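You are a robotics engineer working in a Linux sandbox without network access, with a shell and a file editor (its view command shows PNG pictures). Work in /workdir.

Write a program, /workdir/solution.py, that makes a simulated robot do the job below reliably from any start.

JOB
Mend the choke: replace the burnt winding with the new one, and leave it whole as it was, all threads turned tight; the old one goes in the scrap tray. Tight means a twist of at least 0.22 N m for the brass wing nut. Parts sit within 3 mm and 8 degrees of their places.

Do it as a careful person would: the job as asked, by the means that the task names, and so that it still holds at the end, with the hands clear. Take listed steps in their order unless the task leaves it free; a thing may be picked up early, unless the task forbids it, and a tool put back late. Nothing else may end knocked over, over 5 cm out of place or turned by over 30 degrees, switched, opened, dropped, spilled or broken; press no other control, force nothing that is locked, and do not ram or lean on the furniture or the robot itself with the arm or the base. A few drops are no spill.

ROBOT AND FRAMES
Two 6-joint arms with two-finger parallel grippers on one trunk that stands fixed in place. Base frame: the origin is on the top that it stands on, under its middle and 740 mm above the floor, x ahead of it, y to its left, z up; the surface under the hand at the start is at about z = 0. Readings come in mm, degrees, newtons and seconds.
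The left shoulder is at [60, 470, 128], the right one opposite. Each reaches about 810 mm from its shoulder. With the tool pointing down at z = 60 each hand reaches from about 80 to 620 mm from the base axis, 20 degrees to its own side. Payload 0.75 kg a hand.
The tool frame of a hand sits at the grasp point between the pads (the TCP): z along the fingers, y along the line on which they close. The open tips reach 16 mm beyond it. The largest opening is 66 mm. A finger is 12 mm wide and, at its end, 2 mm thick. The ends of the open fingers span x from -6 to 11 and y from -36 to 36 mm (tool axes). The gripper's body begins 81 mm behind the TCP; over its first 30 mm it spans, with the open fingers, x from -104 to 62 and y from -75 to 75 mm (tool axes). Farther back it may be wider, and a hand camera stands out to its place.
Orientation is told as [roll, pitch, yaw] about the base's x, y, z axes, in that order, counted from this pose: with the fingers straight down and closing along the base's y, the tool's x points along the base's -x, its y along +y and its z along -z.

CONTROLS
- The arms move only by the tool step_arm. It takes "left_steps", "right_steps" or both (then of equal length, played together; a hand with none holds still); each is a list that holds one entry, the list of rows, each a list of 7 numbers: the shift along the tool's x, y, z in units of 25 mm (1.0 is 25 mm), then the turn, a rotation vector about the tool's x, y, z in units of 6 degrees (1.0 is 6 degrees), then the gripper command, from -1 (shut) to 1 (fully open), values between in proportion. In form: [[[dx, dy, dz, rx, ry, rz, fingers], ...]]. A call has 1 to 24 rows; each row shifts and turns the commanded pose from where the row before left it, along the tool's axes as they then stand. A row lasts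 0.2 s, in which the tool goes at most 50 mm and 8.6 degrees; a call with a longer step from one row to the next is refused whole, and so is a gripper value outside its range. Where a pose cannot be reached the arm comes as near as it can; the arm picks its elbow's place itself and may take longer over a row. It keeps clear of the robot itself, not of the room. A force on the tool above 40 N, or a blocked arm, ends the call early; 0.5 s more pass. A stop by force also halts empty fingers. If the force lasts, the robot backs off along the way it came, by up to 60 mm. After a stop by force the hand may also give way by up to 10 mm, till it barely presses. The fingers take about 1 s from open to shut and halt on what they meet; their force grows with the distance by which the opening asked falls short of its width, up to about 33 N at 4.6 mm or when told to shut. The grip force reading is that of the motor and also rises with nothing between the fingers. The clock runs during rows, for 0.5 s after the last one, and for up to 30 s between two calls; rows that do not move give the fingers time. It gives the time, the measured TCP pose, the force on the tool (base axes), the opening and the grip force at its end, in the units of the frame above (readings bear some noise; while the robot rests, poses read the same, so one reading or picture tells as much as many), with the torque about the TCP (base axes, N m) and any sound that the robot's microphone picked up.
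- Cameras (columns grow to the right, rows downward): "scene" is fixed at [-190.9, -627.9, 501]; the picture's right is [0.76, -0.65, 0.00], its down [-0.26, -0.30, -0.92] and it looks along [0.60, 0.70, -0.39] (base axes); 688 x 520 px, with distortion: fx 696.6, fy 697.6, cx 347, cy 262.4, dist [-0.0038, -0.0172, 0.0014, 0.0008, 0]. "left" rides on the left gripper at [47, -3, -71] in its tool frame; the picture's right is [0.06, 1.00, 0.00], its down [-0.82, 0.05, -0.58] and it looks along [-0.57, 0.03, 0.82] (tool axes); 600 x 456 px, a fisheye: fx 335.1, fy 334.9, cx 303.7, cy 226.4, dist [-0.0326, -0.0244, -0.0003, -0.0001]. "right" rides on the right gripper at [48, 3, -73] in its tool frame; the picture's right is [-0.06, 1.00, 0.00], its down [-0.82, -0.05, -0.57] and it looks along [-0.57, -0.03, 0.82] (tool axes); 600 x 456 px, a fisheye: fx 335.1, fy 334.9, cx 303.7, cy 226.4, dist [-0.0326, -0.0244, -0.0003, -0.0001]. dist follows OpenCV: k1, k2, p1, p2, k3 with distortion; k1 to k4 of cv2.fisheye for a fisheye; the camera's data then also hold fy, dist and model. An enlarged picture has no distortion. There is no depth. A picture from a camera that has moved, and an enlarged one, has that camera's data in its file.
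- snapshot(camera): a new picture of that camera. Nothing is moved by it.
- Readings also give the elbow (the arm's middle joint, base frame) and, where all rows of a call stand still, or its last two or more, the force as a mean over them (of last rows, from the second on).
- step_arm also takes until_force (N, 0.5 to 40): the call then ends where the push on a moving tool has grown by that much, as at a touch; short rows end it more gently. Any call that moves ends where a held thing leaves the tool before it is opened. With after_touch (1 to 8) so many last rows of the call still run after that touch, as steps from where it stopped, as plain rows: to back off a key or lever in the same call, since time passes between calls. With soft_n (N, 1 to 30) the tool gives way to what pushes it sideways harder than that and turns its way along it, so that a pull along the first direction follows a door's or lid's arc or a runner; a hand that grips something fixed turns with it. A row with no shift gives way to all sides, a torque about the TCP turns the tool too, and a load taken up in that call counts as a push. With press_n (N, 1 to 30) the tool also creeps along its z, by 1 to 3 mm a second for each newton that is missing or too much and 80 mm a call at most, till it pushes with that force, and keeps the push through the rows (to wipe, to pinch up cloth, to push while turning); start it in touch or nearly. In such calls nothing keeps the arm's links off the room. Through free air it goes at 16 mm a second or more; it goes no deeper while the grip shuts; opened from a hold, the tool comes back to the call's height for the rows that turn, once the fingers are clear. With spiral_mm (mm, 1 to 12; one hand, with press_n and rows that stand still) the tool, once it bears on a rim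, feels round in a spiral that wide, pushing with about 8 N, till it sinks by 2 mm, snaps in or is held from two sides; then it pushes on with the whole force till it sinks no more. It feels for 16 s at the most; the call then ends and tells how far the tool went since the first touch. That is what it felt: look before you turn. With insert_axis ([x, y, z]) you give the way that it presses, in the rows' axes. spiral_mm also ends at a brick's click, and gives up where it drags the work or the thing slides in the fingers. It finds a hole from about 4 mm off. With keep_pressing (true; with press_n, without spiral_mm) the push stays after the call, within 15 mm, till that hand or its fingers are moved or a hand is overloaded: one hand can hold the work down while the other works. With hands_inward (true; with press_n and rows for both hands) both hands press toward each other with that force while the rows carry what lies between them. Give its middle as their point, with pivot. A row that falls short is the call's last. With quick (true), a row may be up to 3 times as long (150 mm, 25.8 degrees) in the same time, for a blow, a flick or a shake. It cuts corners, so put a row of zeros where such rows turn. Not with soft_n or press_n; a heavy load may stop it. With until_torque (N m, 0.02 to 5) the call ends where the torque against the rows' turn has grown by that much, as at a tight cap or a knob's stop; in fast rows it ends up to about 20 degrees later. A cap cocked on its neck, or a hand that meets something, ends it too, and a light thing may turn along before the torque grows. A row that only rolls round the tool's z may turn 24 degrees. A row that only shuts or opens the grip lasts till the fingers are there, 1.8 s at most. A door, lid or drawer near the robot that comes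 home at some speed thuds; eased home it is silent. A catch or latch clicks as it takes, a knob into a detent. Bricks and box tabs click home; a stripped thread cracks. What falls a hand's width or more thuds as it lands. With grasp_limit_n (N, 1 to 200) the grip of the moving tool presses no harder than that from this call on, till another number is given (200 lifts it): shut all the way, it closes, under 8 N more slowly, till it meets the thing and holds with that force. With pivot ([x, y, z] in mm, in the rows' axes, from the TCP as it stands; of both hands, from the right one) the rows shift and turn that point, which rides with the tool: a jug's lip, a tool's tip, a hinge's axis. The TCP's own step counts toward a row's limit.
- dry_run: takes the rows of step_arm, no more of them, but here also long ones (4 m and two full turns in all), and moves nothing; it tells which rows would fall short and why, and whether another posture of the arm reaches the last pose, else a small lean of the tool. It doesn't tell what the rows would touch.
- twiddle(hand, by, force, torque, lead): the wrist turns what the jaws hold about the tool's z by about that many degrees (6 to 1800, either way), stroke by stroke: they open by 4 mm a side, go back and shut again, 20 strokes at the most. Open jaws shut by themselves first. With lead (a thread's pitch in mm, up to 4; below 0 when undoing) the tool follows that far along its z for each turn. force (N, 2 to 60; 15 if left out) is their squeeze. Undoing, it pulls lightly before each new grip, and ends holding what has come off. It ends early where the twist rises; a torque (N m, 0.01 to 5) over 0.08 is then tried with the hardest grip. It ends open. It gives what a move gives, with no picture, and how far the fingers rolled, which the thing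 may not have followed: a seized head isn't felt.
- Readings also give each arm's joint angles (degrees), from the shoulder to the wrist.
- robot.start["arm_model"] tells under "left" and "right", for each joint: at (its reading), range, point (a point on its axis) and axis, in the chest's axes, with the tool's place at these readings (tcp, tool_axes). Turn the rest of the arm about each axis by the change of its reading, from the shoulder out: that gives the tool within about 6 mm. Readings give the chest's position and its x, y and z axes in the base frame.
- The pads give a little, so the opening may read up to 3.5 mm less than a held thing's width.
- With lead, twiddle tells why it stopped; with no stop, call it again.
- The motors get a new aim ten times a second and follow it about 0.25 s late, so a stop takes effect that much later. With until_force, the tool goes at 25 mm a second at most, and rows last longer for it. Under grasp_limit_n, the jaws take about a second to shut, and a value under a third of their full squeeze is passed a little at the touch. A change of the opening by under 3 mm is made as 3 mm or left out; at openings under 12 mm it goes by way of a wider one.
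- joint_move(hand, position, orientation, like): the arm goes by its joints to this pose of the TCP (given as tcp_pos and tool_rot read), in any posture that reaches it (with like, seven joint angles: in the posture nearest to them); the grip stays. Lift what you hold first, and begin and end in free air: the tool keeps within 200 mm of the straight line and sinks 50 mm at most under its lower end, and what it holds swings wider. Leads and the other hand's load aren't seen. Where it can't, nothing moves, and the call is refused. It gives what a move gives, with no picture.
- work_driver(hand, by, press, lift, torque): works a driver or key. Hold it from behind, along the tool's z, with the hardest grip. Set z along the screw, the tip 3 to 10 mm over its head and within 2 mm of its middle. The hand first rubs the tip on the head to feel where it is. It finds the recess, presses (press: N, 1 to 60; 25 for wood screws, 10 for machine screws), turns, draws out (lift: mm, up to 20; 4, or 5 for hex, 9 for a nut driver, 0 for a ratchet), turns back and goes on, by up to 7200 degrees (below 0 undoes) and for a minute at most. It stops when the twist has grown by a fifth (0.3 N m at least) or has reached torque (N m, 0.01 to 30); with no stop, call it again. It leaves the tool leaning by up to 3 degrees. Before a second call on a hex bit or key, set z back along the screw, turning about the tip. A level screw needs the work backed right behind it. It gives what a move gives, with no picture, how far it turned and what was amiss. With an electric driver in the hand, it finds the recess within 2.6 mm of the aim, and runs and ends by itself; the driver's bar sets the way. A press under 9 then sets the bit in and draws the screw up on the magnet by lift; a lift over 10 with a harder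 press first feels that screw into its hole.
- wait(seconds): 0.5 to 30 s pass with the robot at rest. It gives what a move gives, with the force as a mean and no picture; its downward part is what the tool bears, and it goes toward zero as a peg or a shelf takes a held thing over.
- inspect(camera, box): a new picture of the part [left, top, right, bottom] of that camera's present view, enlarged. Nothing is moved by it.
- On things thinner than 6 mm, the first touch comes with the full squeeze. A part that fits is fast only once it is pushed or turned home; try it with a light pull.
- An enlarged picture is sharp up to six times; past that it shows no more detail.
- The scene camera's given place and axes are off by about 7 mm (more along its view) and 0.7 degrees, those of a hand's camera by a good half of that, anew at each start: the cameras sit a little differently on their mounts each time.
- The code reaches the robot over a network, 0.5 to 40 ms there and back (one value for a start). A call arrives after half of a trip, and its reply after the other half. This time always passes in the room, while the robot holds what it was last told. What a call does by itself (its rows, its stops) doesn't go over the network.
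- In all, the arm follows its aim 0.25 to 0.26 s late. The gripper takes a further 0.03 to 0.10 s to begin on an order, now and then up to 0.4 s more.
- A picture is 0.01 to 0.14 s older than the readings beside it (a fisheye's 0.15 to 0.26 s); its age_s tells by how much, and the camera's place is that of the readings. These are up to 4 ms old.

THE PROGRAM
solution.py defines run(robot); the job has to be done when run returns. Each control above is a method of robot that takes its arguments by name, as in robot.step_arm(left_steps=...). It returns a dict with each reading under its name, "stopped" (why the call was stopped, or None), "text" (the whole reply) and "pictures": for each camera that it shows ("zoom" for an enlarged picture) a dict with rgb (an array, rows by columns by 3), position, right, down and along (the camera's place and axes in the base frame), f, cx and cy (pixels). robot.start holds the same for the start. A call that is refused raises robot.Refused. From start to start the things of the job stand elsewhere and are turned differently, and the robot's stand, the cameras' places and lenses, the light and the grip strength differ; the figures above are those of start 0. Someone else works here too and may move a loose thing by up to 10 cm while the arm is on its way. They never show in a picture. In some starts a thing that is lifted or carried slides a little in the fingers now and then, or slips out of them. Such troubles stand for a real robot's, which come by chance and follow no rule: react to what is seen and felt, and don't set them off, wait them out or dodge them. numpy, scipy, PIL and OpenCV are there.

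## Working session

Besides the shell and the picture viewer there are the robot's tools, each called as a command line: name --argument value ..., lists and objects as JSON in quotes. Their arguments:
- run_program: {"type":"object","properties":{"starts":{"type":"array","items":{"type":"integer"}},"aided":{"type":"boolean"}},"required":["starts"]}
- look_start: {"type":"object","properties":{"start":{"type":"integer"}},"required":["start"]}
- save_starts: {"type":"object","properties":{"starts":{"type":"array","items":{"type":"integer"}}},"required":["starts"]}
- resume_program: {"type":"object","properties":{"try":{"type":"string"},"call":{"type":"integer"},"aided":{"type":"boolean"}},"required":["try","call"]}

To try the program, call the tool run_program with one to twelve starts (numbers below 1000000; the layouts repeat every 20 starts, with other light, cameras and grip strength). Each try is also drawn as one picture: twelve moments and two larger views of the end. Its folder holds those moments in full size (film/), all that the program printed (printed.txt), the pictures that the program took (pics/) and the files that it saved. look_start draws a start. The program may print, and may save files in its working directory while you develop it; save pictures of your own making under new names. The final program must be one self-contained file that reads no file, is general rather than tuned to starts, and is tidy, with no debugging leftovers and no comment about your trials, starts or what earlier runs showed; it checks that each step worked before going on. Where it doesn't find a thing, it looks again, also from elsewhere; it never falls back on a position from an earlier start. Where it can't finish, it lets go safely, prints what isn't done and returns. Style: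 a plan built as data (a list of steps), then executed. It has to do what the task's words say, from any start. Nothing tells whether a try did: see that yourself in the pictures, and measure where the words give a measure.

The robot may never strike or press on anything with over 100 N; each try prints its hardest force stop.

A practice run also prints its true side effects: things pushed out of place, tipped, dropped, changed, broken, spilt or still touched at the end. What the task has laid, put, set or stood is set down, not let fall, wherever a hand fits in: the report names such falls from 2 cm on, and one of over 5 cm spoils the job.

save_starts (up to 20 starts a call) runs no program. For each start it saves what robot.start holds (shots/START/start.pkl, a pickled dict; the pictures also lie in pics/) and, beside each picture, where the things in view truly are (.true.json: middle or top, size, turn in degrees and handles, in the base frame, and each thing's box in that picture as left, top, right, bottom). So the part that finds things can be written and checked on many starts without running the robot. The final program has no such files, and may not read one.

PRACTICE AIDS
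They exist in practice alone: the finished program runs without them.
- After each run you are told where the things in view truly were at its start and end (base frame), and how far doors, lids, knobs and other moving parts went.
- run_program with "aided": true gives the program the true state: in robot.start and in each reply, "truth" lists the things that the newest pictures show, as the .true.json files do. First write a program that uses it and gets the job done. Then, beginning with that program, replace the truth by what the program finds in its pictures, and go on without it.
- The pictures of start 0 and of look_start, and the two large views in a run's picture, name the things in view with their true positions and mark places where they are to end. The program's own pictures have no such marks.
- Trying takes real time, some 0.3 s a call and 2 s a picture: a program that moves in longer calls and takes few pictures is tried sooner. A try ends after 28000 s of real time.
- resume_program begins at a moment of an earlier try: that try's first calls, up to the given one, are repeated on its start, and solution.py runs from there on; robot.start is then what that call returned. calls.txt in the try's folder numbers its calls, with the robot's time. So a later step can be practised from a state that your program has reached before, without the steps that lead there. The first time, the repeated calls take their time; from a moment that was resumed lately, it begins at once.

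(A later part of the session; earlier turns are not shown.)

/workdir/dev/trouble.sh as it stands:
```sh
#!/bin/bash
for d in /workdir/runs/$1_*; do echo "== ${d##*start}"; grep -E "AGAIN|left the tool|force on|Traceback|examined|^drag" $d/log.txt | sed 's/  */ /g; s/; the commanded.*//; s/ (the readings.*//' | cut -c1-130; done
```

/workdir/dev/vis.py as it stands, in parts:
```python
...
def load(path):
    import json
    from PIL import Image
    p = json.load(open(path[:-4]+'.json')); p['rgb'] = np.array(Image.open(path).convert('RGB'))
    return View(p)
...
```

```bash
cd /workdir; dev/trouble.sh 032; n=$(grep -n "STOLEN burnt" runs/032_start129/log.txt | cut -d: -f1); sed -n "$n,\$p" runs/032_start129/log.txt | grep -v "   drive" | head -150 | cut -c1-170 | awk '/locate/{printf "[L %s %s] ", $2,$3; next} {print}'; cat dev/slide.py
```

```text
== 128
AGAIN the fingers missed the right nut
AGAIN the new winding lies another way
 examined new winding 0.76 0.76 o111.jpg err [0.6 1. 2.7] ttilt 0 at [484.8 102.2 2.7] yaw -91.4 tilt 0.3
AGAIN the new winding has left its place
 examined yoke 0.81 0.81 o158.jpg err [0.4 1.5 2.3] ttilt 0 at [489.2 105.6 2.3] yaw -90.9 tilt 2.1
AGAIN the yoke has left its place
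AGAIN the yoke is not seen at its place
 examined yoke 0.82 0.82 o166.jpg err [0.9 1.7 1.8] ttilt 0 at [530.9 58.6 1.8] yaw 90.0 tilt 0.4
AGAIN the left hand was stopped
 examined bar 0.91 0.91 o213.jpg err [-0.4 -0.6 0.8] ttilt 0 at [252.7 66.4 1.3] yaw -91.4 tilt 0.2
AGAIN the bar has left its place
 examined left bush 0.81 0.81 o245.jpg err [1.5 1.4 2.5] ttilt 0 at [470. 195.9 3. ] yaw -90.0 tilt 0.5
AGAIN the left bush has left its place
AGAIN the right nut is not seen at its place
 examined right nut 0.74 0.74 o300.jpg err [-2.4 -0.7 3.5] ttilt 0 at [256.6 -93.8 3.8] yaw 88.7 tilt 0.2
 examined burnt winding 0.79 0.79 o351.jpg err [ 2.5 -0.2 -0.1] ttilt 0 at [ 309.3 -242.9 -0.1] yaw 88.4 tilt 0.1
AGAIN the burnt winding has left its place
AGAIN the fingers missed the right nut
== 129
 !! 292 step_arm stopped in row 10 (left hand): the held thing left the tool
AGAIN the left hand was stopped
 examined bar 0.83 0.83 o050.jpg err [ 0.3 -0.6 0.7] ttilt 0 at [355.1 52.1 97.2] yaw -92.2 tilt 0.6
AGAIN the new winding lies another way
AGAIN the left hand is held up
 examined new winding 0.75 0.75 o116.jpg err [-0.1 -0.8 2.4] ttilt 0 at [239.6 -52.6 2.4] yaw 49.6 tilt 1.6
AGAIN the new winding has left its place
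 examined yoke 0.83 0.83 o153.jpg err [-0.3 -1.3 2.7] ttilt 0 at [256.7 -57.7 2.7] yaw -88.1 tilt 0.4
AGAIN the yoke has left its place
 examined bar 0.92 0.92 o190.jpg err [-0.2 -0.5 1.5] ttilt 0 at [248. 104. 2.] yaw 93.9 tilt 2.0
AGAIN the bar has left its place
 examined left bush 0.80 0.80 o224.jpg err [-0.2 -0. 2.9] ttilt 0 at [239.4 108.9 3.4] yaw 122.7 tilt 0.4
AGAIN the left bush has left its place
AGAIN the right hand cannot reach its place
AGAIN the right nut is not seen at its place
 examined right nut 0.71 0.71 o283.jpg err [-2.6 0.1 5.8] ttilt 0 at [252.4 -56.8 6.1] yaw 92.9 tilt 0.4
 examined burnt winding 0.00 0.00
 examined burnt winding 0.07 0.07 o329.jpg err [-109.1 -0.5 4.1] ttilt 0 at [ 404.7 -217.7 4.1] yaw -2.1 tilt 0.1
 examined burnt winding 0.00 0.00
 examined burnt winding 0.00 0.00
 examined burnt winding 0.00 0.00
== 134
AGAIN the new winding lies another way
 examined new winding 0.74 0.74 o097.jpg err [-0.2 0.5 0.9] ttilt 0 at [211. 75.1 0.9] yaw 88.0 tilt 0.3
AGAIN the new winding has left its place
 examined yoke 0.74 0.74 o140.jpg err [0.1 0.9 0.7] ttilt 0 at [430.5 -43.2 0.7] yaw 88.4 tilt 0.7
AGAIN the yoke has left its place
 examined bar 0.81 0.81 o176.jpg err [1.3 1.3 0.4] ttilt 0 at [433.9 63.2 9.9] yaw 88.6 tilt 175.8
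AGAIN the bar has left its place
AGAIN something is in the way of the left nut
AGAIN something is in the way of the left nut
AGAIN something is in the way of the left nut
AGAIN something is in the way of the left nut
AGAIN something is in the way of the left nut
AGAIN something is in the way of the left nut
 examined left bush 0.80 0.80 o221.jpg err [0.9 0.7 2.7] ttilt 0 at [402.3 193.8 3.2] yaw 52.0 tilt 0.6
AGAIN the left bush has left its place
AGAIN the right nut is not seen at its place
 examined right nut 0.75 0.75 o268.jpg err [ 0.1 -1.7 4.5] ttilt 0 at [428.5 -72.6 4.8] yaw -91.9 tilt 0.3
 examined burnt winding 0.79 0.79 o318.jpg err [-2.5 -1. 1.6] ttilt 0 at [ 498.1 -271.6 1.6] yaw -91.9 tilt 0.2
AGAIN the burnt winding has left its place
== 192
AGAIN the new winding lies another way
 examined new winding 0.73 0.73 o090.jpg err [-0.8 -0.8 -0.2] ttilt 0 at [241.9 46.9 -0.2] yaw -71.3 tilt 2.7
AGAIN the new winding has left its place
 examined yoke 0.84 0.84 o116.jpg err [ 0.6 -0.3 0.8] ttilt 0 at [243.3 0.3 0.8] yaw -91.8 tilt 0.1
AGAIN the yoke has left its place
 examined bar 0.44 0.60 o149.jpg err [109.9 235.6 19.4] ttilt 0 at [321.9 -36.7 28.8] yaw -91.2 tilt 168.4
 examined bar 0.34 0.34 o150.jpg err [131.2 237.5 115.2] ttilt 0 at [345.3 -36.4 115.9] yaw -93.4 tilt 17.8
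 examined bar 0.90 0.90 o151.jpg err [ 1.5 1.8 -2.1] ttilt 0 at [ 206.9 -267.7 -1.6] yaw -91.7 tilt 4.0
AGAIN the bar has left its place
 examined left bush 0.72 0.72 o189.jpg err [1.5 1. 1.1] ttilt 0 at [453.3 144.2 1.7] yaw -29.0 tilt 7.5
AGAIN the left bush has left its place
AGAIN the right nut is not seen at its place
 examined right nut 0.74 0.74 o236.jpg err [-0.2 0. 3.9] ttilt 0 at [ 288.5 -203.8 4.2] yaw -90.8 tilt 0.5
 examined burnt winding 0.78 0.78 o284.jpg err [0.1 0.6 3.4] ttilt 0 at [ 519.7 -342.5 3.4] yaw -91.6 tilt 0.4
AGAIN the burnt winding has left its place
STOLEN burnt winding [ 515. -221.    1.] from [ 405. -218.    4.]
[L 0.78 178.81]   check new winding o325.jpg err [-0.1  0.4  0.3] ttilt 0 at [365.2  49.1  26.3] yaw -86.5 tilt 0.1
  glance new winding 0.76 108.07 [-0.11  0.21 -0.02 -0.01  0.28  0.23]
  glance burnt winding 0.13 78.53 [ 0.37 -0.05  0.96  0.01  0.04 -0.25]
[L 0.75 5.95]   check burnt winding o326.jpg err [-109.1   -0.5    4.1] ttilt 0 at [ 404.7 -217.7    4.1] yaw -92.1 tilt 0.1
  glance burnt winding 0.09 230.35 [-0.91  5.51  0.8   0.1  -0.38 -0.07]
[L 0.67 125.69]   check burnt winding o327.jpg err [-109.1   -0.5    4.1] ttilt 0 at [ 404.7 -217.7    4.1] yaw -92.1 tilt 0.1
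  glance burnt winding 0.07 223.03 [ 0.18 -1.79  0.63  0.06  0.04 -0.05]
[L 0.68 89.82]   check burnt winding o328.jpg err [-109.1   -0.5    4.1] ttilt 0 at [ 404.7 -217.7    4.1] yaw -92.1 tilt 0.1
  glance burnt winding 0.09 215.94 [ 0.86  5.52 -0.07  2.07  0.8   0.06]
[L 0.76 12.23] [L 0.67 62.07] [L 0.68 106.94]   rummage [2.08 2.02 1.97 1.85] [[ 517. -222.   21.]
 [ 515. -221.   22.]
 [ 519. -222.   30.]
 [ 509. -222.   26.]]
  examined burnt winding 0.00 0.00
[L 0.77 12.23] [L 0.66 62.25] [L 0.65 108.96]   examined burnt winding 0.07 0.07 o329.jpg err [-109.1   -0.5    4.1] ttilt 0 at [ 404.7 -217.7    4.1] yaw -2.1 tilt 0.1
[L 0.67 55.71] [L 0.74 10.65] [L 0.00 0.00] [L 0.00 0.00] [L 0.70 64.37] [L 0.70 141.45] [L 0.70 74.96] [L 0.72 152.92] [L 0.68 185.83] [L 0.71 180.32] [L 0.64 142.81] [L 0.73 122.98] [L 0.77 185.91] [L 0.70 157.61] [L 0.76 146.28] [L 0.77 116.54] [L 0.75 117.56] [L 0.78 118.56] [L 0.00 0.00]   rummage [4.69] [[ 516. -219.   21.]]
  rummage [4.72 4.58] [[ 516. -220.   21.]
 [ 516. -219.   22.]]
  examined burnt winding 0.00 0.00
  examined burnt winding 0.00 0.00
  examined burnt winding 0.00 0.00
STEP clear call 1938 t 2826.3
END call 1941 t 2861.5
import pickle,sys,re,glob,numpy as np
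for f in sorted(sum([glob.glob('/workdir/runs/%s*'%a) for a in sys.argv[1:]],[])):
    C=pickle.load(open(f+'/calls.pkl','rb'))
    steps=[(int(m[2]),m[1]) for m in re.finditer(r'STEP (.*) call (\d+)',open(f+'/log.txt').read())]
    last=None; out=[]; first=None
    for i,(k,kw,r) in enumerate(C):
        for t in r.get('truth') or []:
            if t['name']=='choke core':
                p=(t['centre'][0],t['centre'][1],t['yaw'])
                if first is None: first=p
                if last and p!=last:
                    st=[s for n,s in steps if n<=i][-1]
                    out.append('%s:%d,%d%s'%(''.join(w[:3] if j==0 else w[0] for j,w in enumerate(st.split())),p[0]-first[0],p[1]-first[1],'' if p[2]==first[2] else ',%d°'%(p[2]-first[2])))
                last=p
    print(f[-11:],' '.join(out))
```

```bash
cd /workdir; python3 dev/slide.py 032; n=$(grep -n "something is in the way" runs/032_start134/log.txt | head -1 | cut -d: -f1); sed -n "$((n-14)),$((n+30))p" runs/032_start134/log.txt | cut -c1-200 | sed 's/ dq .* F / F /; s/  */ /g'
```

```text
32_start128 seab:0,-1 sealn:0,0 runln:-1,0 runrn:0,0 tigln:-1,0,1° tigln:-1,0
32_start129 seab:1,0,1° seab:2,-1,1° seab:4,-1,2° seab:13,-3,7° searn:12,-3,6° snurn:12,-4,6° snurn:11,-4,6°
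32_start134 runln:0,1 searn:0,0 searn:0,1
32_start192 
 see left nut 0.70 169.04 [-0.33 0.21 0.47 -0.04 -0.04 -0.06] o205.jpg err [-1.3 -0.7 0.1] ttilt 0 at [297.1 223. 15.4] yaw -116.9 tilt 0.4 held [-0.54 -0.02 -0.16 0.14 0. -0.19]
 drive l t=1616 mv [ 31. -106.6 115.6] miss [-0.63 0.2 0.55 0.04 -0.2 0.33] dq [ 0.13 -0.17 0.16 -0.18 -0.06 0.49] bias [ 0.13 0.78 -0.2 -0.17 -0.23 0.32] band [0.12 1.04 0.44 0.11 0.1
 locate 0.70 415.74 [-0.58 0.13 -0.46 -0.12 -0.22 0.03]
 see left nut 0.74 166.48 [-0.2 0.02 0.3 -0.07 0.35 0.25] o206.jpg err [ 0.1 -0.9 0.4] ttilt 0 at [323.8 116.9 132.7] yaw -91.9 tilt 0.4 held [-0.68 0.01 0.15 0.07 0.36 0.06]
 glance left bush 0.22 45.95 [-0.07 0.46 -0.22 -0.15 0.02 -0.03]
move left nut left [385. 195. 0.] -91.90 slant 0.00 lean 0.29 0.36
 drive l t=1621 mv [ 57.5 80. -84.2] miss [ 0.13 -0.59 0.46 0.07 -0.36 0.27] dq [ 0.18 -0.08 0.03 -0.32 -0.15 0.59] bias [ 0.1 0.82 -0.2 -0.11 -0.18 0.24] band [0.13 1.04 0.44 0.11 0.12 0
 locate 0.72 107.37 [ 0.2 -0.35 0.23 0.02 0.2 0.09]
 see left nut 0.75 165.18 [-0.01 0.01 -0.01 0.08 0.33 -0.04] o207.jpg err [-0.5 0.1 -0.1] ttilt 1 at [385. 194.8 48.2] yaw -91.6 tilt 0.1 held [-0.64 0. 0.14 0.16 0.69 0.02]
 drive l t=1624 mv [ -0.2 0.3 -39.1] miss [-0.4 0.29 0.36 0.03 -0.03 0.21] dq [ 0.02 -0.11 0.11 -0.04 0.01 0.26] bias [ 0.1 0.88 -0.25 -0.1 -0.19 0.18] band [0.13 1.04 0.44 0.11 0.12 0
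 drive l t=1626 mv [ 0.3 -0.3 -11.3] miss [ 2.97 -2.72 10.72 -0.87 -1.02 -0.19] dq [ 0.02 -1.17 -0.45 -0.04 0.27 -0.16] bias [ 0.1 0.88 -0.25 -0.1 -0.19 0.18] band [0.13 1.04 0.44 0.11 0.12 0
 lowered -1.00 [ 3.2 -3.05 8.87 -0.9 -1. -0.19]
 drive l t=1629 mv [ -3. 2.7 -13.2] miss [ 3.63 -3.44 12.71 -1.1 -1.34 0.23] dq [ 0.05 -1.43 -0.46 -0.09 0.17 0.32] bias [ 0.1 0.88 -0.25 -0.1 -0.19 0.18] band [0.13 1.04 0.44 0.11 0.12 0
 lowered -1.00 [ 3.94 -3.85 8.41 -1.14 -1.3 0.23]
AGAIN something is in the way of the left nut
 drive l t=1636 mv [ -70.6 -146.7 196.5] miss [-1.3 0.49 -1.01 0.03 -0.04 -0.03] dq [ 0.12 -0.45 0.98 -0.05 -0.52 0.1 ] bias [ 0.08 0.98 -0.44 -0.09 -0.13 0.17] band [0.13 1.04 0.45 0.11 0.1
 locate 0.68 147.69 [-0.93 -0.11 -0.67 -0.03 -0.25 -0. ]
STEP seat left nut call 1146 t 1636.0
move left nut left [323.75 116.68 120.3 ] -91.96 slant 0.00 lean 0.16 0.70
 drive l t=1640 mv [ 10.6 69.3 -72.8] miss [ 1.18 -1.47 -0.66 -0.1 -0.04 0.27] dq [-0.03 0.33 -0.37 0.03 -0.05 0.24] bias [ 0.09 0.88 -0.28 -0.09 -0.11 0.14] band [0.12 1.04 0.45 0.11 0.12 0
 locate 0.70 398.31 [-0.02 0.06 0.43 0.04 0.22 -0.02]
 see left nut 0.73 169.76 [ 0.23 0.1 -1.1 -3.01 0.85 -0.3 ] o208.jpg err [ 0. -0.4 -0.3] ttilt 3 at [324.6 115.7 132. ] yaw -91.3 tilt 2.9 held [-0.26 0.62 -0.96 -2.85 1.54 -0.29]
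 glance left bush 0.23 45.27 [-0.44 2.46 1.12 -0. 0.12 0. ]
move left nut left [400. 180. 0.] -91.34 slant 0.00 lean 0.91 3.24
 drive l t=1645 mv [ 71.6 67.2 -84. ] miss [ 0.18 0.22 0.38 0.18 -0.11 0.14] dq [ 0.06 -0.01 -0.07 -0.24 0.11 0.3 ] bias [ 0.08 0.88 -0.26 -0.04 -0.14 0.08] band [0.13 1.04 0.45 0.11 0.12 0
 locate 0.70 67.48 [0.39 0.3 0.7 0.06 0.18 0.09]
 see left nut 0.74 170.16 [ 0.06 0. -0.06 -0.17 -0.13 -0.18] o209.jpg err [-0.2 -0.1 -0.6] ttilt 1 at [399.8 180.1 47.7] yaw -91.0 tilt 0.4 held [-0.22 0.64 -1.02 -3.02 1.42 -0.48]
 drive l t=1648 mv [ -0.1 0.2 -38.7] miss [-0.14 -0.05 0.08 0.06 -0.07 -0.11] dq [ 0.06 -0.03 0.03 -0.1 -0.01 -0. ] bias [ 0.06 0.9 -0.27 -0. -0.14 0.09] band [0.13 1.04 0.45 0.11 0.12 0
 drive l t=1650 mv [ 0. 0.1 -11.1] miss [ 1.53 -1.37 9.17 -0.54 -0.71 -0.01] dq [ 0.03 -1.04 -0.23 -0.08 0.39 0.06] bias [ 0.06 0.9 -0.27 -0. -0.14 0.09] band [0.13 1.04 0.45 0.11 0.12 0
 lowered -1.00 [ 1.66 -1.54 7.27 -0.56 -0.69 -0.02]
 drive l t=1653 mv [ -1.6 1.4 -11.7] miss [ 2.45 -2.34 11.89 -0.82 -1.12 0. ] dq [ 0.08 -1.36 -0.28 -0.16 0.26 0.16] bias [ 0.06 0.9 -0.27 -0. -0.14 0.09] band [0.13 1.04 0.45 0.11 0.12 0
 lowered -1.00 [ 2.67 -2.61 7.55 -0.85 -1.09 0. ]
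AGAIN something is in the way of the left nut
 drive l t=1659 mv [ -84.6 -133.6 198.8] miss [ 0.08 1.37 -0.26 0.07 -0.18 -0.1 ] dq [-0.01 -0.46 0.85 -0.2 -0.42 -0.15] bias [ 0.06 1.02 -0.44 0.04 -0.09 0.11] band [0.13 1.04 0.46 0.11 0.1
 locate 0.66 119.43 [-1.4 0.09 -0.73 0.09 -0.4 0.1 ]
STEP seat left nut call 1158 t 1659.0
move left nut left [323.75 116.68 120.3 ] -91.96 slant 0.00 lean 0.10 3.34
 drive l t=1663 mv [ 9. 69.2 -74.9] miss [-0.53 1.03 -2.47 0.29 0.05 -0.17] dq [ 0.03 0.04 0.42 -0.13 -0.19 -0.11] bias [ 0.06 1. -0.62 0.07 -0.03 0.13] band [0.13 1.04 0.45 0.11 0.12 0
 locate 0.69 431.99 [ 0.43 -0.67 -0.33 -0.12 -0.11 0.02]
 see left nut 0.75 171.02 [-0.01 -0. 0.03 -0.16 0.11 -0.1 ] o210.jpg err [-1. 0.7 0.5] ttilt 1 at [322.8 118.5 129.8] yaw -92.0 tilt 0.6 held [-0.21 0.66 -0.99 -3.18 1.52 -0.58]
 glance left bush 0.22 43.59 [-0.79 2.95 0.56 0.22 0.03 -0.11]
move left nut left [400. 180. 0.] -92.04 slant 0.00 lean 2.91 3.53
 drive l t=1668 mv [ 74.1 63.8 -81.2] miss [ 1.35 -0.17 -0.82 -0.04 -0.05 0. ] dq [-0.1 0.22 -0.18 0.01 -0.1 -0.1 ] bias [ 0.08 0.89 -0.54 0.07 0.01 0.14] band [0.13 1.04 0.45 0.11 0.12 0
 locate 0.72 66.47 [-0.1 0.01 0.17 0.05 0.32 -0.07]
 see left nut 0.73 170.10 [-0.01 -0. 0.02 0.13 0.05 0.05] o211.jpg err [-0.3 0.7 -0.4] ttilt 1 at [401.7 179.8 46.9] yaw -92.0 tilt 0.2 held [-0.21 0.65 -0.97 -3.05 1.58 -0.53]
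```

```bash
cd /workdir; f=runs/032_start128/log.txt; for n in $(grep -n -E "AGAIN the (fingers missed|left hand was stopped)" $f | cut -d: -f1); do sed -n "$((n-9)),$((n))p" $f | cut -c1-260 | sed 's/ dq .* F / F /; s/  */ /g'; echo ----; done
```

```text
STEP undo right nut call 155 t 243.2
 drive l t=250 mv [-108.6 137.6 191. ] miss [-0.83 0.47 0.07 -0.31 -0.15 0.08] F [3.2, -0.9, 4.0] 
 drive r t=254 mv [ 16.1 340. -71.4] miss [ 0.51 -0.08 2.58 -0.05 -0.05 0.12] F [-6.3, -11.1, -5.0] 
 locate 0.75 500.68 [-1.6 0.41 2.41 -0.3 -0. -0.04]
 see right nut 0.78 161.33 [ 0. -0.6 1.04 -0.17 0.09 -0.21] o027.jpg err [-0.6 -0. 0.7] ttilt 0 at [364.1 -25.9 115. ] yaw -91.7 tilt 0.2
 locate 0.78 70.25 [-0.11 0.44 -0.96 0.45 0.04 -0.26]
 see right nut 0.81 43.68 [-0.16 -0.12 -0.77 0.11 -0.07 0.35] o028.jpg err [-0.1 0.2 -0. ] ttilt 0 at [364.6 -25.7 114.3] yaw -91.3 tilt 0.1
 drive r t=259 mv [ -1.7 0.8 -23.2] miss [ 0.18 -0.61 1.71 0.21 -0.01 0.14] F [-4.5, -7.1, -3.2] 
 shut 5.10
AGAIN the fingers missed the right nut
----
 drive l t=1452 mv [ 1. 0.8 -0.1] miss [-0.15 -1.55 1.99 -0.03 -0.17 0.12] F [-8.1, 5.7, -2.4] 
 drive l t=1453 mv [ 0.1 1.5 -2. ] miss [-0.87 -0.94 -1.94 0.23 0.07 -0.19] F [-0.1, -0.7, -1.3] 
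 drive l t=1455 mv [0.9 0.9 1.9] miss [-0.01 0.19 -0.73 0.15 -0.06 -0.07] F [-7.0, 5.0, -1.5] 
 shut 23.70
 drive l t=1459 mv [ 0. -0.1 14. ] miss [-0.05 1.24 -3.7 0.49 0.18 0. ] F [-2.2, 1.0, -9.0] 
 locate 0.80 43.81 [-0.71 -0.24 0.23 0.05 0.1 0.06]
 see yoke 0.91 144.21 [-0.18 0.15 -0.12 0.01 -0.01 -0. ] o169.jpg err [0.9 1.4 1.6] ttilt 1 at [530.9 60.4 11.6] yaw -90.0 tilt 0.8 held [ 4.68 -0.04 -1.39 0.09 24.31 -0.25]
 !! 1012 step_arm stopped in row 11 (left hand): the arm was blocked; the commanded pose is now the measured one | t: 1461.9 left joints allow a turn about the tool's z of: [90.0, -250.0] stops so far: 1 stopped in row 11 (left hand): the arm was blocked; the
 drive l t=1462 mv [-17.4 240.9 34.5] miss [ -2.08 -97.74 -45.57 1.31 3.17 -0.8 ] F [-10.8, 4.6, -3.3] the left hand was stopped
AGAIN the left hand was stopped
----
 !! 2166 step_arm stopped in row 7 (right hand): the torque grew by the amount asked; the commanded pose is now the measured one | t: 3063.2 right joints allow a turn about the tool's z of: [300.0, -40.0] stops so far: 1 stopped in row 7 (right hand): the tor
 stroke 160.00 29.62 -130.39 12.90 [ 0.19 -0.07 -0.02] 114.25
 stroke 3.70 1.56 -128.83 13.00 [-0.28 0.08 0.26] 114.24
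 locate 0.79 236.77 [ 0.07 0.31 -0.31 -0.08 -0.04 -0.08]
 see right nut 0.80 52.54 [ 0.09 -0.15 0.19 0.05 0. 8.43] o365.jpg err [0.3 0.1 0.1] ttilt 0 at [364.6 -25.8 114.4] yaw -149.2 tilt 0.1
 drive r t=3070 mv [ 1.4 0.1 -2.9] miss [-0.7 0.05 3.9 0.52 0.09 0.69] F [-0.3, -1.2, -0.7] 
 drive r t=3072 mv [ 0.7 -0. -3.9] miss [ 0.49 0.77 -3.52 0.03 0.18 0.22] F [4.3, 7.2, 2.4] 
 drive r t=3073 mv [-0.5 -0.8 3.5] miss [ 0.69 0.06 0.89 0.22 -0.19 -0.19] F [-5.7, -7.9, -4.0] 
 shut 5.10
AGAIN the fingers missed the right nut
----
```

```bash
cd /workdir; f=runs/032_start129/log.txt; grep -n -E "STEP seat bar|STEP check|STOLEN bar|held up|STEP seat left" $f | head -20; python3 - <<'E'
import pickle
C=pickle.load(open('/workdir/runs/032_start129/calls.pkl','rb')); last=None
for i,(k,kw,r) in enumerate(C):
    for t in r.get('truth') or []:
        if t['name']=='choke core':
            p=(t['centre'][0],t['centre'][1],t['yaw'])
            if p!=last: print(i,r.get('t'),p)
            last=p
E
```

```text
544:STEP seat bar call 530 t 815.6
584:AGAIN the left hand is held up
593:STEP seat bar call 571 t 870.3
683:STEP check new winding call 641 t 954.0
881:STEP seat bar call 829 t 1227.5
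1008:STEP seat bar call 948 t 1394.5
1050:STEP check new winding call 987 t 1443.2
1055:STEP seat left bush call 991 t 1448.1
1084:STOLEN bar [249. 105.  -1.] from [366.  49.  96.]
1142:STEP seat bar call 1072 t 1567.1
1222:STEP check new winding call 1145 t 1648.0
1227:STEP seat left bush call 1149 t 1652.9
1301:STEP seat left nut call 1214 t 1723.7
1355:STEP seat left bush call 1263 t 1803.4
1424:STEP seat left nut call 1321 t 1866.7
1934:STEP check new winding burnt winding call 1840 t 2641.2
0 None (370.0, 70.0, -90.0)
555 849.2 (371.0, 70.0, -89.0)
556 850.5 (372.0, 69.0, -89.0)
558 853.1 (374.0, 69.0, -88.0)
562 856.5 (383.0, 67.0, -83.0)
1501 2116.1 (382.0, 67.0, -84.0)
1715 2428.4 (382.0, 66.0, -84.0)
1737 2477.6 (381.0, 66.0, -84.0)
```

```bash
cd /workdir; f=runs/032_start129/log.txt; sed -n 544,660p $f | cut -c1-260 | sed 's/ dq .* F / F /; s/  */ /g'
```

```text
STEP seat bar call 530 t 815.6
move bar left [354.79 52.65 96. ] -92.32 slant 0.00 lean 0.35 0.00
 drive l t=821 mv [-155.4 117.2 -86.8] miss [-1.16 2.78 -3.56 0.87 0.69 -0.01] F [-1.1, -0.5, -3.5] 
 locate 0.83 12.34 [-0.08 0.53 -0.73 0.03 0.04 0.08]
 see bar 0.91 212.95 [-1.36 -0.35 0.74 -0.05 0.14 0.03] o095.jpg err [-0.3 1.7 -0.2] ttilt 0 at [205.6 180.5 0.3] yaw -92.3 tilt 0.3
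 drive l t=823 mv [ 1.2 -1.5 -14.1] miss [-1.1 2.05 -2.21 0.7 0.32 -0.12] F [-0.4, 0.2, -1.6] 
 drive l t=824 mv [ 1.1 -2. 2.2] miss [ 0.66 -2.59 3.79 -0.69 -0.22 -0.1 ] F [1.1, -2.1, 1.6] 
 drive l t=826 mv [-0.7 2.6 -3.8] miss [-0.41 0.43 -1.76 0.27 0.08 -0.02] F [2.2, -3.0, -1.1] 
 locate 0.89 6.68 [-0.29 -0.09 -0.67 0.01 0.05 -0.02]
 see bar 0.92 215.58 [ 0.71 -0.48 -0.02 -0.04 -0.09 0. ] o096.jpg err [-0.8 1. -0.2] ttilt 0 at [205.1 179.8 0.3] yaw -92.3 tilt 0.3
 drive l t=828 mv [-0. -1.1 1.8] miss [ 0.81 -0.51 1.16 -0.13 -0.09 0.06] F [1.8, 1.1, -0.3] 
 drive l t=829 mv [-0.8 0.5 -1.2] miss [-0.17 0.2 -2.25 0.33 0.1 -0.03] F [2.8, -5.0, 2.6] 
 drive l t=830 mv [ 0.2 -0.2 2.2] miss [ 0.71 0.27 0.48 0.01 -0.17 0.14] F [-1.2, 3.5, -1.9] 
 drive l t=832 mv [-0.7 -0.3 -0.5] miss [-0.81 1.2 -0.94 0.47 0.27 -0.15] F [1.0, 0.6, -2.1] 
 drive l t=833 mv [ 0.8 -1.2 0.9] miss [ 0.24 -0.51 1.46 -0.25 -0.22 0.07] F [0.7, 0.5, -0.4] 
 shut 19.50
 drive l t=836 mv [-0.2 0. 14. ] miss [-0.06 -0.42 -0.41 0.05 -0.1 0.19] F [1.2, -3.0, -3.3] 
 locate 0.80 35.26 [-1.16 1.19 0.92 0.06 -0.11 0.06]
 see bar 0.90 205.54 [ 0.44 -0.09 0.11 0.07 0.15 -0.05] o097.jpg err [ 0.7 0.2 -0.3] ttilt 0 at [205.5 179. 13.2] yaw -92.1 tilt 0.2 held [ 1.34 -0.04 1.52 0.19 0.48 0.04]
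 drive l t=845 mv [ 156. -117.9 119.7] miss [-8.43 -2.81 2.43 -0.4 0.49 -1.72] F [-7.0, 4.1, -4.7] 
 locate 0.88 59.34 [ 0.68 -0.21 -0.14 0.04 0.27 -0.04]
 see bar 0.83 178.99 [-0.15 -0.08 2.39 -0.23 9.43 0.92] o098.jpg err [ 0. 0.9 -0.8] ttilt 9 at [345.8 51.6 132.7] yaw -95.0 tilt 9.1 held [ 2.7 -0.01 3.15 -0.04 9.91 0.95]
 glance yoke 0.86 16.94 [-0.07 -0.08 -0.09 0.01 0.03 -0.13]
 locate 0.87 75.09 [ 0.03 -0.05 0.03 -0.02 0.08 0. ]
 see bar 0.83 182.76 [-0.13 -0.01 0.06 -0.18 0.04 0.03] o099.jpg err [ 0. 0.8 -0.9] ttilt 9 at [345.8 51.5 132.7] yaw -95.0 tilt 9.1 held [ 2.57 0.02 3.21 -0.23 9.95 0.96]
 line up [-8.98 -1.1 0.66 9.08 -0.62 -2.64]
 drive l t=848 mv [10.1 4.9 1.1] miss [-8.05 -4.55 -2.41 0.19 0.34 -2.12] F [-4.1, -2.9, -4.0] 
 drive l t=849 mv [8. 4.5 2.4] miss [-5.78 -4.27 -0.41 -0.24 0.2 -1.79] F [-2.9, -3.2, -2.0] 
 drive l t=850 mv [5.8 4.3 0.4] miss [-4.07 -3.52 0.11 -0.33 -0. -1.49] F [-8.5, 1.3, -6.2] 
 drive l t=852 mv [ 4.1 3.5 -0.1] miss [-3.74 -3.22 0.39 -0.35 0.01 -1.36] F [-6.3, -1.7, -4.8] 
 drive l t=853 mv [ 3.7 3.2 -0.4] miss [-1.72 -1.36 0.32 -0.21 0.08 -0.84] F [-7.9, 0.2, -6.8] 
 drive l t=854 mv [ 1.7 1.4 -0.3] miss [-1.61 -1.34 0.28 -0.24 0.08 -0.59] F [-8.0, -0.5, -5.6] 
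 locate 0.77 51.07 [ 2.42 -0.6 -0.05 -0. -0.57 1.32]
 see bar 0.84 161.29 [-0.86 0.03 0.98 2.42 7.48 1.69] o100.jpg err [ 2.6 -0.5 -1.1] ttilt 9 at [351.1 52. 131.5] yaw -95.8 tilt 7.6 held [ 3.13 -0.24 3.43 2.11 17.41 2.88]
 line up [-3.69 -0.66 -0.52 7.2 2.53 -3.25]
 drive l t=856 mv [3.5 4. 1.3] miss [ 4.31 2.17 1.24 -0.08 -0.27 0.67] F [0.0, -5.2, -2.9] 
 drive l t=858 mv [-4.3 -2.2 -1.2] miss [ 3.62 2.86 0.1 0.08 -0.11 0.68] F [-3.5, -3.3, -3.4] 
 drive l t=859 mv [-3.6 -2.9 -0.1] miss [ 3.61 2.78 0.19 0.07 -0.12 0.68] F [-1.3, -2.5, -3.4] 
 drive l t=860 mv [-3.6 -2.8 -0.2] miss [ 3.54 2.85 0.19 0.08 -0.11 0.68] F [-0.7, -1.9, -2.7] 
 drive l t=862 mv [-3.5 -2.8 -0.2] miss [ 3.32 3.04 0.1 0.19 -0.09 0.73] F [-1.5, -2.6, -3.8] 
AGAIN the left hand is held up
 drive l t=865 mv [-17.4 11.7 68.1] miss [11.35 6.89 2.9 -0.13 -0.79 2.67] F [-0.3, -1.0, -2.0] 
 locate 0.31 78.60 [ 0.05 -3.03 0.34 0.28 0.15 -0.36]
 candidate 0.61 102.65 0.37 0.86 [365.13 48.76 -1.99] -86.30
 drive l t=870 mv [-18.9 -21.9 -2.8] miss [11. 5.77 3.47 -0.23 -0.68 2.71] F [-5.7, 6.9, -7.6] 
 locate 0.34 162.76 [ 2.04 -4.06 -0.46 -0.06 -0.2 0.64]
 candidate 0.73 209.53 0.78 0.83 [365.33 48.65 -1.85] -86.27
choke at [365.33 48.65 0. ] -86.27
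 locate 0.77 161.80 [ 0.24 0.03 -0.87 -0.06 0.09 0.02]
STEP seat bar call 571 t 870.3
move bar left [365.33 48.65 96. ] -86.27 slant 0.00 lean 0.86 17.53
 drive l t=877 mv [ 21.6 -8.3 -73.8] miss [ 7.21 5.52 1.17 0.08 -0.47 1.7 ] F [4.3, -4.2, -2.0] 
 locate 0.79 51.14 [-0.15 0.63 1.39 0.05 0.2 0.13]
 see bar 0.92 131.36 [ 0.39 -0.02 3.03 -1.63 9.73 -2.19] o101.jpg err [-0.4 0.7 0. ] ttilt 10 at [373.2 54.7 129.6] yaw -81.6 tilt 9.7 held [ 5.36 -0.2 5.35 1.07 27.13 0.27]
 glance yoke 0.84 14.79 [-0. -0.07 0.01 0.01 -0.01 -0.19]
 locate 0.79 68.71 [0.13 0.02 0.4 0.05 0.08 0.05]
 see bar 0.92 135.30 [-0.37 -0.05 0.25 -0.32 0.06 0.15] o102.jpg err [-0.4 0.2 -0.4] ttilt 10 at [373.2 54.2 129.2] yaw -81.7 tilt 9.8 held [ 5.01 -0.15 5.59 0.72 27.19 0.34]
 line up [ 7.9 5.57 -2.79 9.77 -0.69 4.45]
 drive l t=880 mv [-5.4 -1. 4.2] miss [ 6.16 6.55 -1.08 0.48 -0.17 1.73] F [1.0, -0.6, -3.3] 
 drive l t=881 mv [-6.2 -6.6 1.1] miss [ 3.49 2.91 -0.98 0.28 0.25 0.96] F [2.1, -2.1, -2.5] 
 drive l t=882 mv [-3.5 -2.9 1. ] miss [ 1.55 1.24 -0.48 0.21 -0.02 0.44] F [5.6, -5.0, -0.8] 
 drive l t=884 mv [-1.6 -1.2 0.5] miss [ 0.7 0.43 -0.09 -0.05 0.23 0.44] F [1.8, -2.9, -1.3] 
 drive l t=885 mv [-0.7 -0.4 0.1] miss [ 1.37 1.21 -0.21 0.18 -0.11 0.19] F [0.8, -0.4, -3.1] 
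 drive l t=886 mv [-1.4 -1.2 0.2] miss [ 0.88 0.28 0.3 -0.16 0.06 0.08] F [0.6, -1.9, -3.7] 
 locate 0.88 37.07 [-0.45 -0.01 -0.64 0.1 0.01 -0.09]
 see bar 0.89 133.34 [-0.25 -0.01 0.18 -0.36 0.57 -0.07] o103.jpg err [ 0.2 -0.1 0.2] ttilt 1 at [366.5 48.5 132.7] yaw -85.9 tilt 0.4 held [ 4.89 -0.09 5.7 0.4 27.76 0.18]
 line up [ 1.2 -0.11 0.66 0.4 -0.21 0.34]
 drive l t=888 mv [-1. 0.2 -0.6] miss [ 2.37 0.53 -0.28 -0.09 -0.16 0.4 ] F [8.0, -5.8, 0.1] 
 drive l t=889 mv [-2.4 -0.5 0.3] miss [-0.57 1.56 0.22 0.09 0.09 -0.07] F [-1.0, 1.9, -4.8] 
 drive l t=891 mv [ 0.6 -1.6 -0.2] miss [-0.13 1.03 0.76 -0.09 0.13 0.18] F [-0.9, 0.7, -3.5] 
 drive l t=892 mv [ 0.1 -1. -0.8] miss [-0.24 0.34 -0.74 0.2 0.12 0.08] F [-2.0, 1.5, -3.9] 
 drive l t=893 mv [ 0.2 -0.3 0.7] miss [ 1.03 -0.15 0.39 -0.07 -0.38 0.02] F [6.5, -6.9, 0.4] 
 drive l t=895 mv [-1. 0.2 -0.4] miss [ 0.15 0.1 0.7 -0.13 0.14 0.2 ] F [2.2, -2.9, -1.9] 
 locate 0.85 42.85 [-0.49 -0.25 -0.19 -0.03 -0.09 -0.09]
 see bar 0.89 133.13 [-0.23 -0.02 0. -0.15 0.14 0.08] o104.jpg err [ 0.4 -0. 0.4] ttilt 0 at [365.8 48.6 132.9] yaw -86.0 tilt 0.1 held [ 4.69 -0.06 5.68 0.23 27.9 0.23]
 line up [ 0.42 -0.05 0.89 0.05 -0.02 0.22]
 drive l t=896 mv [-0.4 0. -0.9] miss [-0.21 0.6 0.08 0.04 0.22 -0.01] F [-4.4, 3.7, -5.9] 
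 drive l t=898 mv [ 0.2 -0.6 -0.1] miss [ 0.01 0.45 0.49 -0.01 0.19 -0. ] F [-3.1, 1.9, -4.8] 
 drive l t=899 mv [-0. -0.5 -0.5] miss [ 0.24 0.32 0.97 -0.09 0.1 0.04] F [-3.3, 3.3, -4.5] 
 drive l t=900 mv [-0.2 -0.3 -1. ] miss [ 1.18 0.25 0.06 0.06 -0.03 0.33] F [1.6, -0.8, -3.5] 
 drive l t=902 mv [-1.2 -0.2 -0.1] miss [ 0.06 -0.9 0.12 0.02 -0.14 0.07] F [1.6, -3.2, -3.0] 
 drive l t=903 mv [-0.1 0.9 -0.1] miss [-0.27 -0.05 0.08 0.19 -0.13 -0.12] F [-1.9, 1.7, -3.8] 
 locate 0.85 44.46 [-0.34 -0.04 -0.37 0.09 -0.13 -0.07]
 see bar 0.89 132.07 [ 0.02 -0.02 0.03 -0.09 0.01 0.03] o105.jpg err [-0.1 -0. -0.2] ttilt 0 at [365.3 48.7 132.3] yaw -86.4 tilt 0.3 held [ 4.71 -0.05 5.71 0.14 27.91 0.23]
 line up [-0.05 0.01 0.3 0.18 -0.21 -0.09]
 drive l t=906 mv [ 0.4 0.1 -13.3] miss [ 0.54 0.48 0.76 0.05 -0.04 0.06] F [-1.1, 1.7, -4.4] 
 lowered 120.00 [ 0.61 0.46 23.76 0.04 -0.05 0.07]
 drive l t=908 mv [ -0.1 -0.4 -24.9] miss [ 0.56 -1.11 13. -0.81 -0.91 -0.1 ] F [0.5, 2.3, 9.3] 
 lowered 96.00 [ 0.93 -1.67 11.96 -0.87 -0.86 -0.08]
 drive l t=911 mv [ -0.5 1.1 -15.5] miss [ 0.69 -0.97 15.31 -1.45 -0.9 0.15] F [-1.7, 2.3, 6.6] 
 lowered 96.00 [ 0.95 -1.89 11.75 -1.51 -0.8 0.14]
 drive l t=914 mv [-1.5 0.9 24.4] miss [-0.19 0.16 1.13 -0.2 0.05 0.19] F [-1.5, 0.5, -3.6] 
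 locate 0.83 43.11 [-0.31 -0.02 -0.33 0.01 -0.14 -0.02]
 see bar 0.90 127.37 [-0.05 0.05 -0.8 0.38 1.83 -0.13] o106.jpg err [ 0.7 -0.3 0.5] ttilt 2 at [365.1 49.5 134. ] yaw -86.2 tilt 1.7 held [ 5.1 -0.1 4.67 0.55 29.74 0.2 ]
 line up [-0.08 0.52 2.01 1.59 0.62 0.13]
 drive l t=916 mv [ 0.2 0.4 -2. ] miss [ 1.3 0.22 0.04 -0.04 -0.17 0.21] F [0.4, -0.7, -3.8] 
 drive l t=917 mv [-1.3 -0.2 -0. ] miss [-0.13 -0.08 0.17 -0.02 0.04 0.08] F [1.7, -1.8, -2.3] 
 locate 0.85 40.48 [-0.16 -0.22 -0.18 0.01 -0.11 -0.02]
 see bar 0.89 126.12 [-0.02 0.02 0.01 0.16 0. -0.09] o107.jpg err [0.7 0.3 0.7] ttilt 0 at [365. 48.9 132.2] yaw -86.2 tilt 0.2 held [ 5.08 -0.13 4.68 0.72 29.75 0.16]
 line up [-0.16 -0.08 0.24 -0.03 0.24 0.08]
 drive l t=920 mv [ 0.3 0.1 -13.3] miss [ 0.17 -0.43 0.73 0.01 0. -0.06] F [3.3, -2.9, -1.3] 
 lowered 120.00 [ 0.17 -0.42 23.72 0.02 -0. -0.05]
 drive l t=922 mv [ 0.3 0.5 -24.9] miss [ 0.89 0.06 6.61 -0.46 -0.25 0.18] F [0.3, 1.0, 0.0] 
 lowered 96.00 [ 1.04 -0.26 5.58 -0.47 -0.23 0.19]
 drive l t=924 mv [-0.8 -0. -9.1] miss [ 0.81 -0.05 9.03 -0.45 -0.32 0.15] F [-0.9, 4.2, 3.3] 
 lowered 96.00 [ 1.04 -0.36 5.49 -0.46 -0.31 0.19]
 drive l t=927 mv [-1.5 -0.4 30.7] miss [ 1.19 0.18 0.12 -0.02 -0.3 0.21] F [3.5, -1.9, -1.9] 
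 drive l t=929 mv [-1.2 -0.2 -0.1] miss [-0.21 0.4 0.32 0.04 -0.03 -0.07] F [-5.9, 4.7, -6.5] 
 locate 0.88 35.31 [-0.38 0.03 -0.33 0.09 -0.01 -0.08]
 see bar 0.88 140.25 [ 0.08 0.02 -0.45 -0.04 -4.08 -0.19] o108.jpg err [ 1.1 -0.1 0.4] ttilt 4 at [365.4 48.2 132.9] yaw -86.2 tilt 4.1 held [ 4.24 -0.13 4.74 0.72 25.66 -0.01]
 line up [ 0.49 -0.56 0.9 -4.05 -0.28 0.09]
 drive l t=930 mv [-1.2 -1.6 -1. ] miss [-0. 0.07 0.27 0.1 -0.09 0.15] F [-1.5, -0.3, -4.5] 
 locate 0.87 44.48 [ 0.13 -0.54 0.21 0.01 -0.08 -0.08]
 see bar 0.89 139.97 [ 0.34 0.01 -0.11 0.02 -0.11 -0.03] o109.jpg err [ 0.5 -0.2 0.5] ttilt 0 at [364.9 49.5 132. ] yaw -86.1 tilt 0.1 held [ 4.55 -0.13 4.64 0.75 25.56 -0.04]
 line up [-0.1 0.69 0.04 -0.02 -0.06 0.2 ]
 drive l t=932 mv [ 0.2 -0.7 -0. ] miss [-1.24 0.31 0.65 -0.02 0.23 0.02] F [-6.5, 5.4, -7.4] 
 drive l t=934 mv [ 1.2 -0.3 -0.7] miss [-0.59 0.61 -0.05 0.1 0.16 0.01] F [-3.8, 2.5, -5.9] 
```

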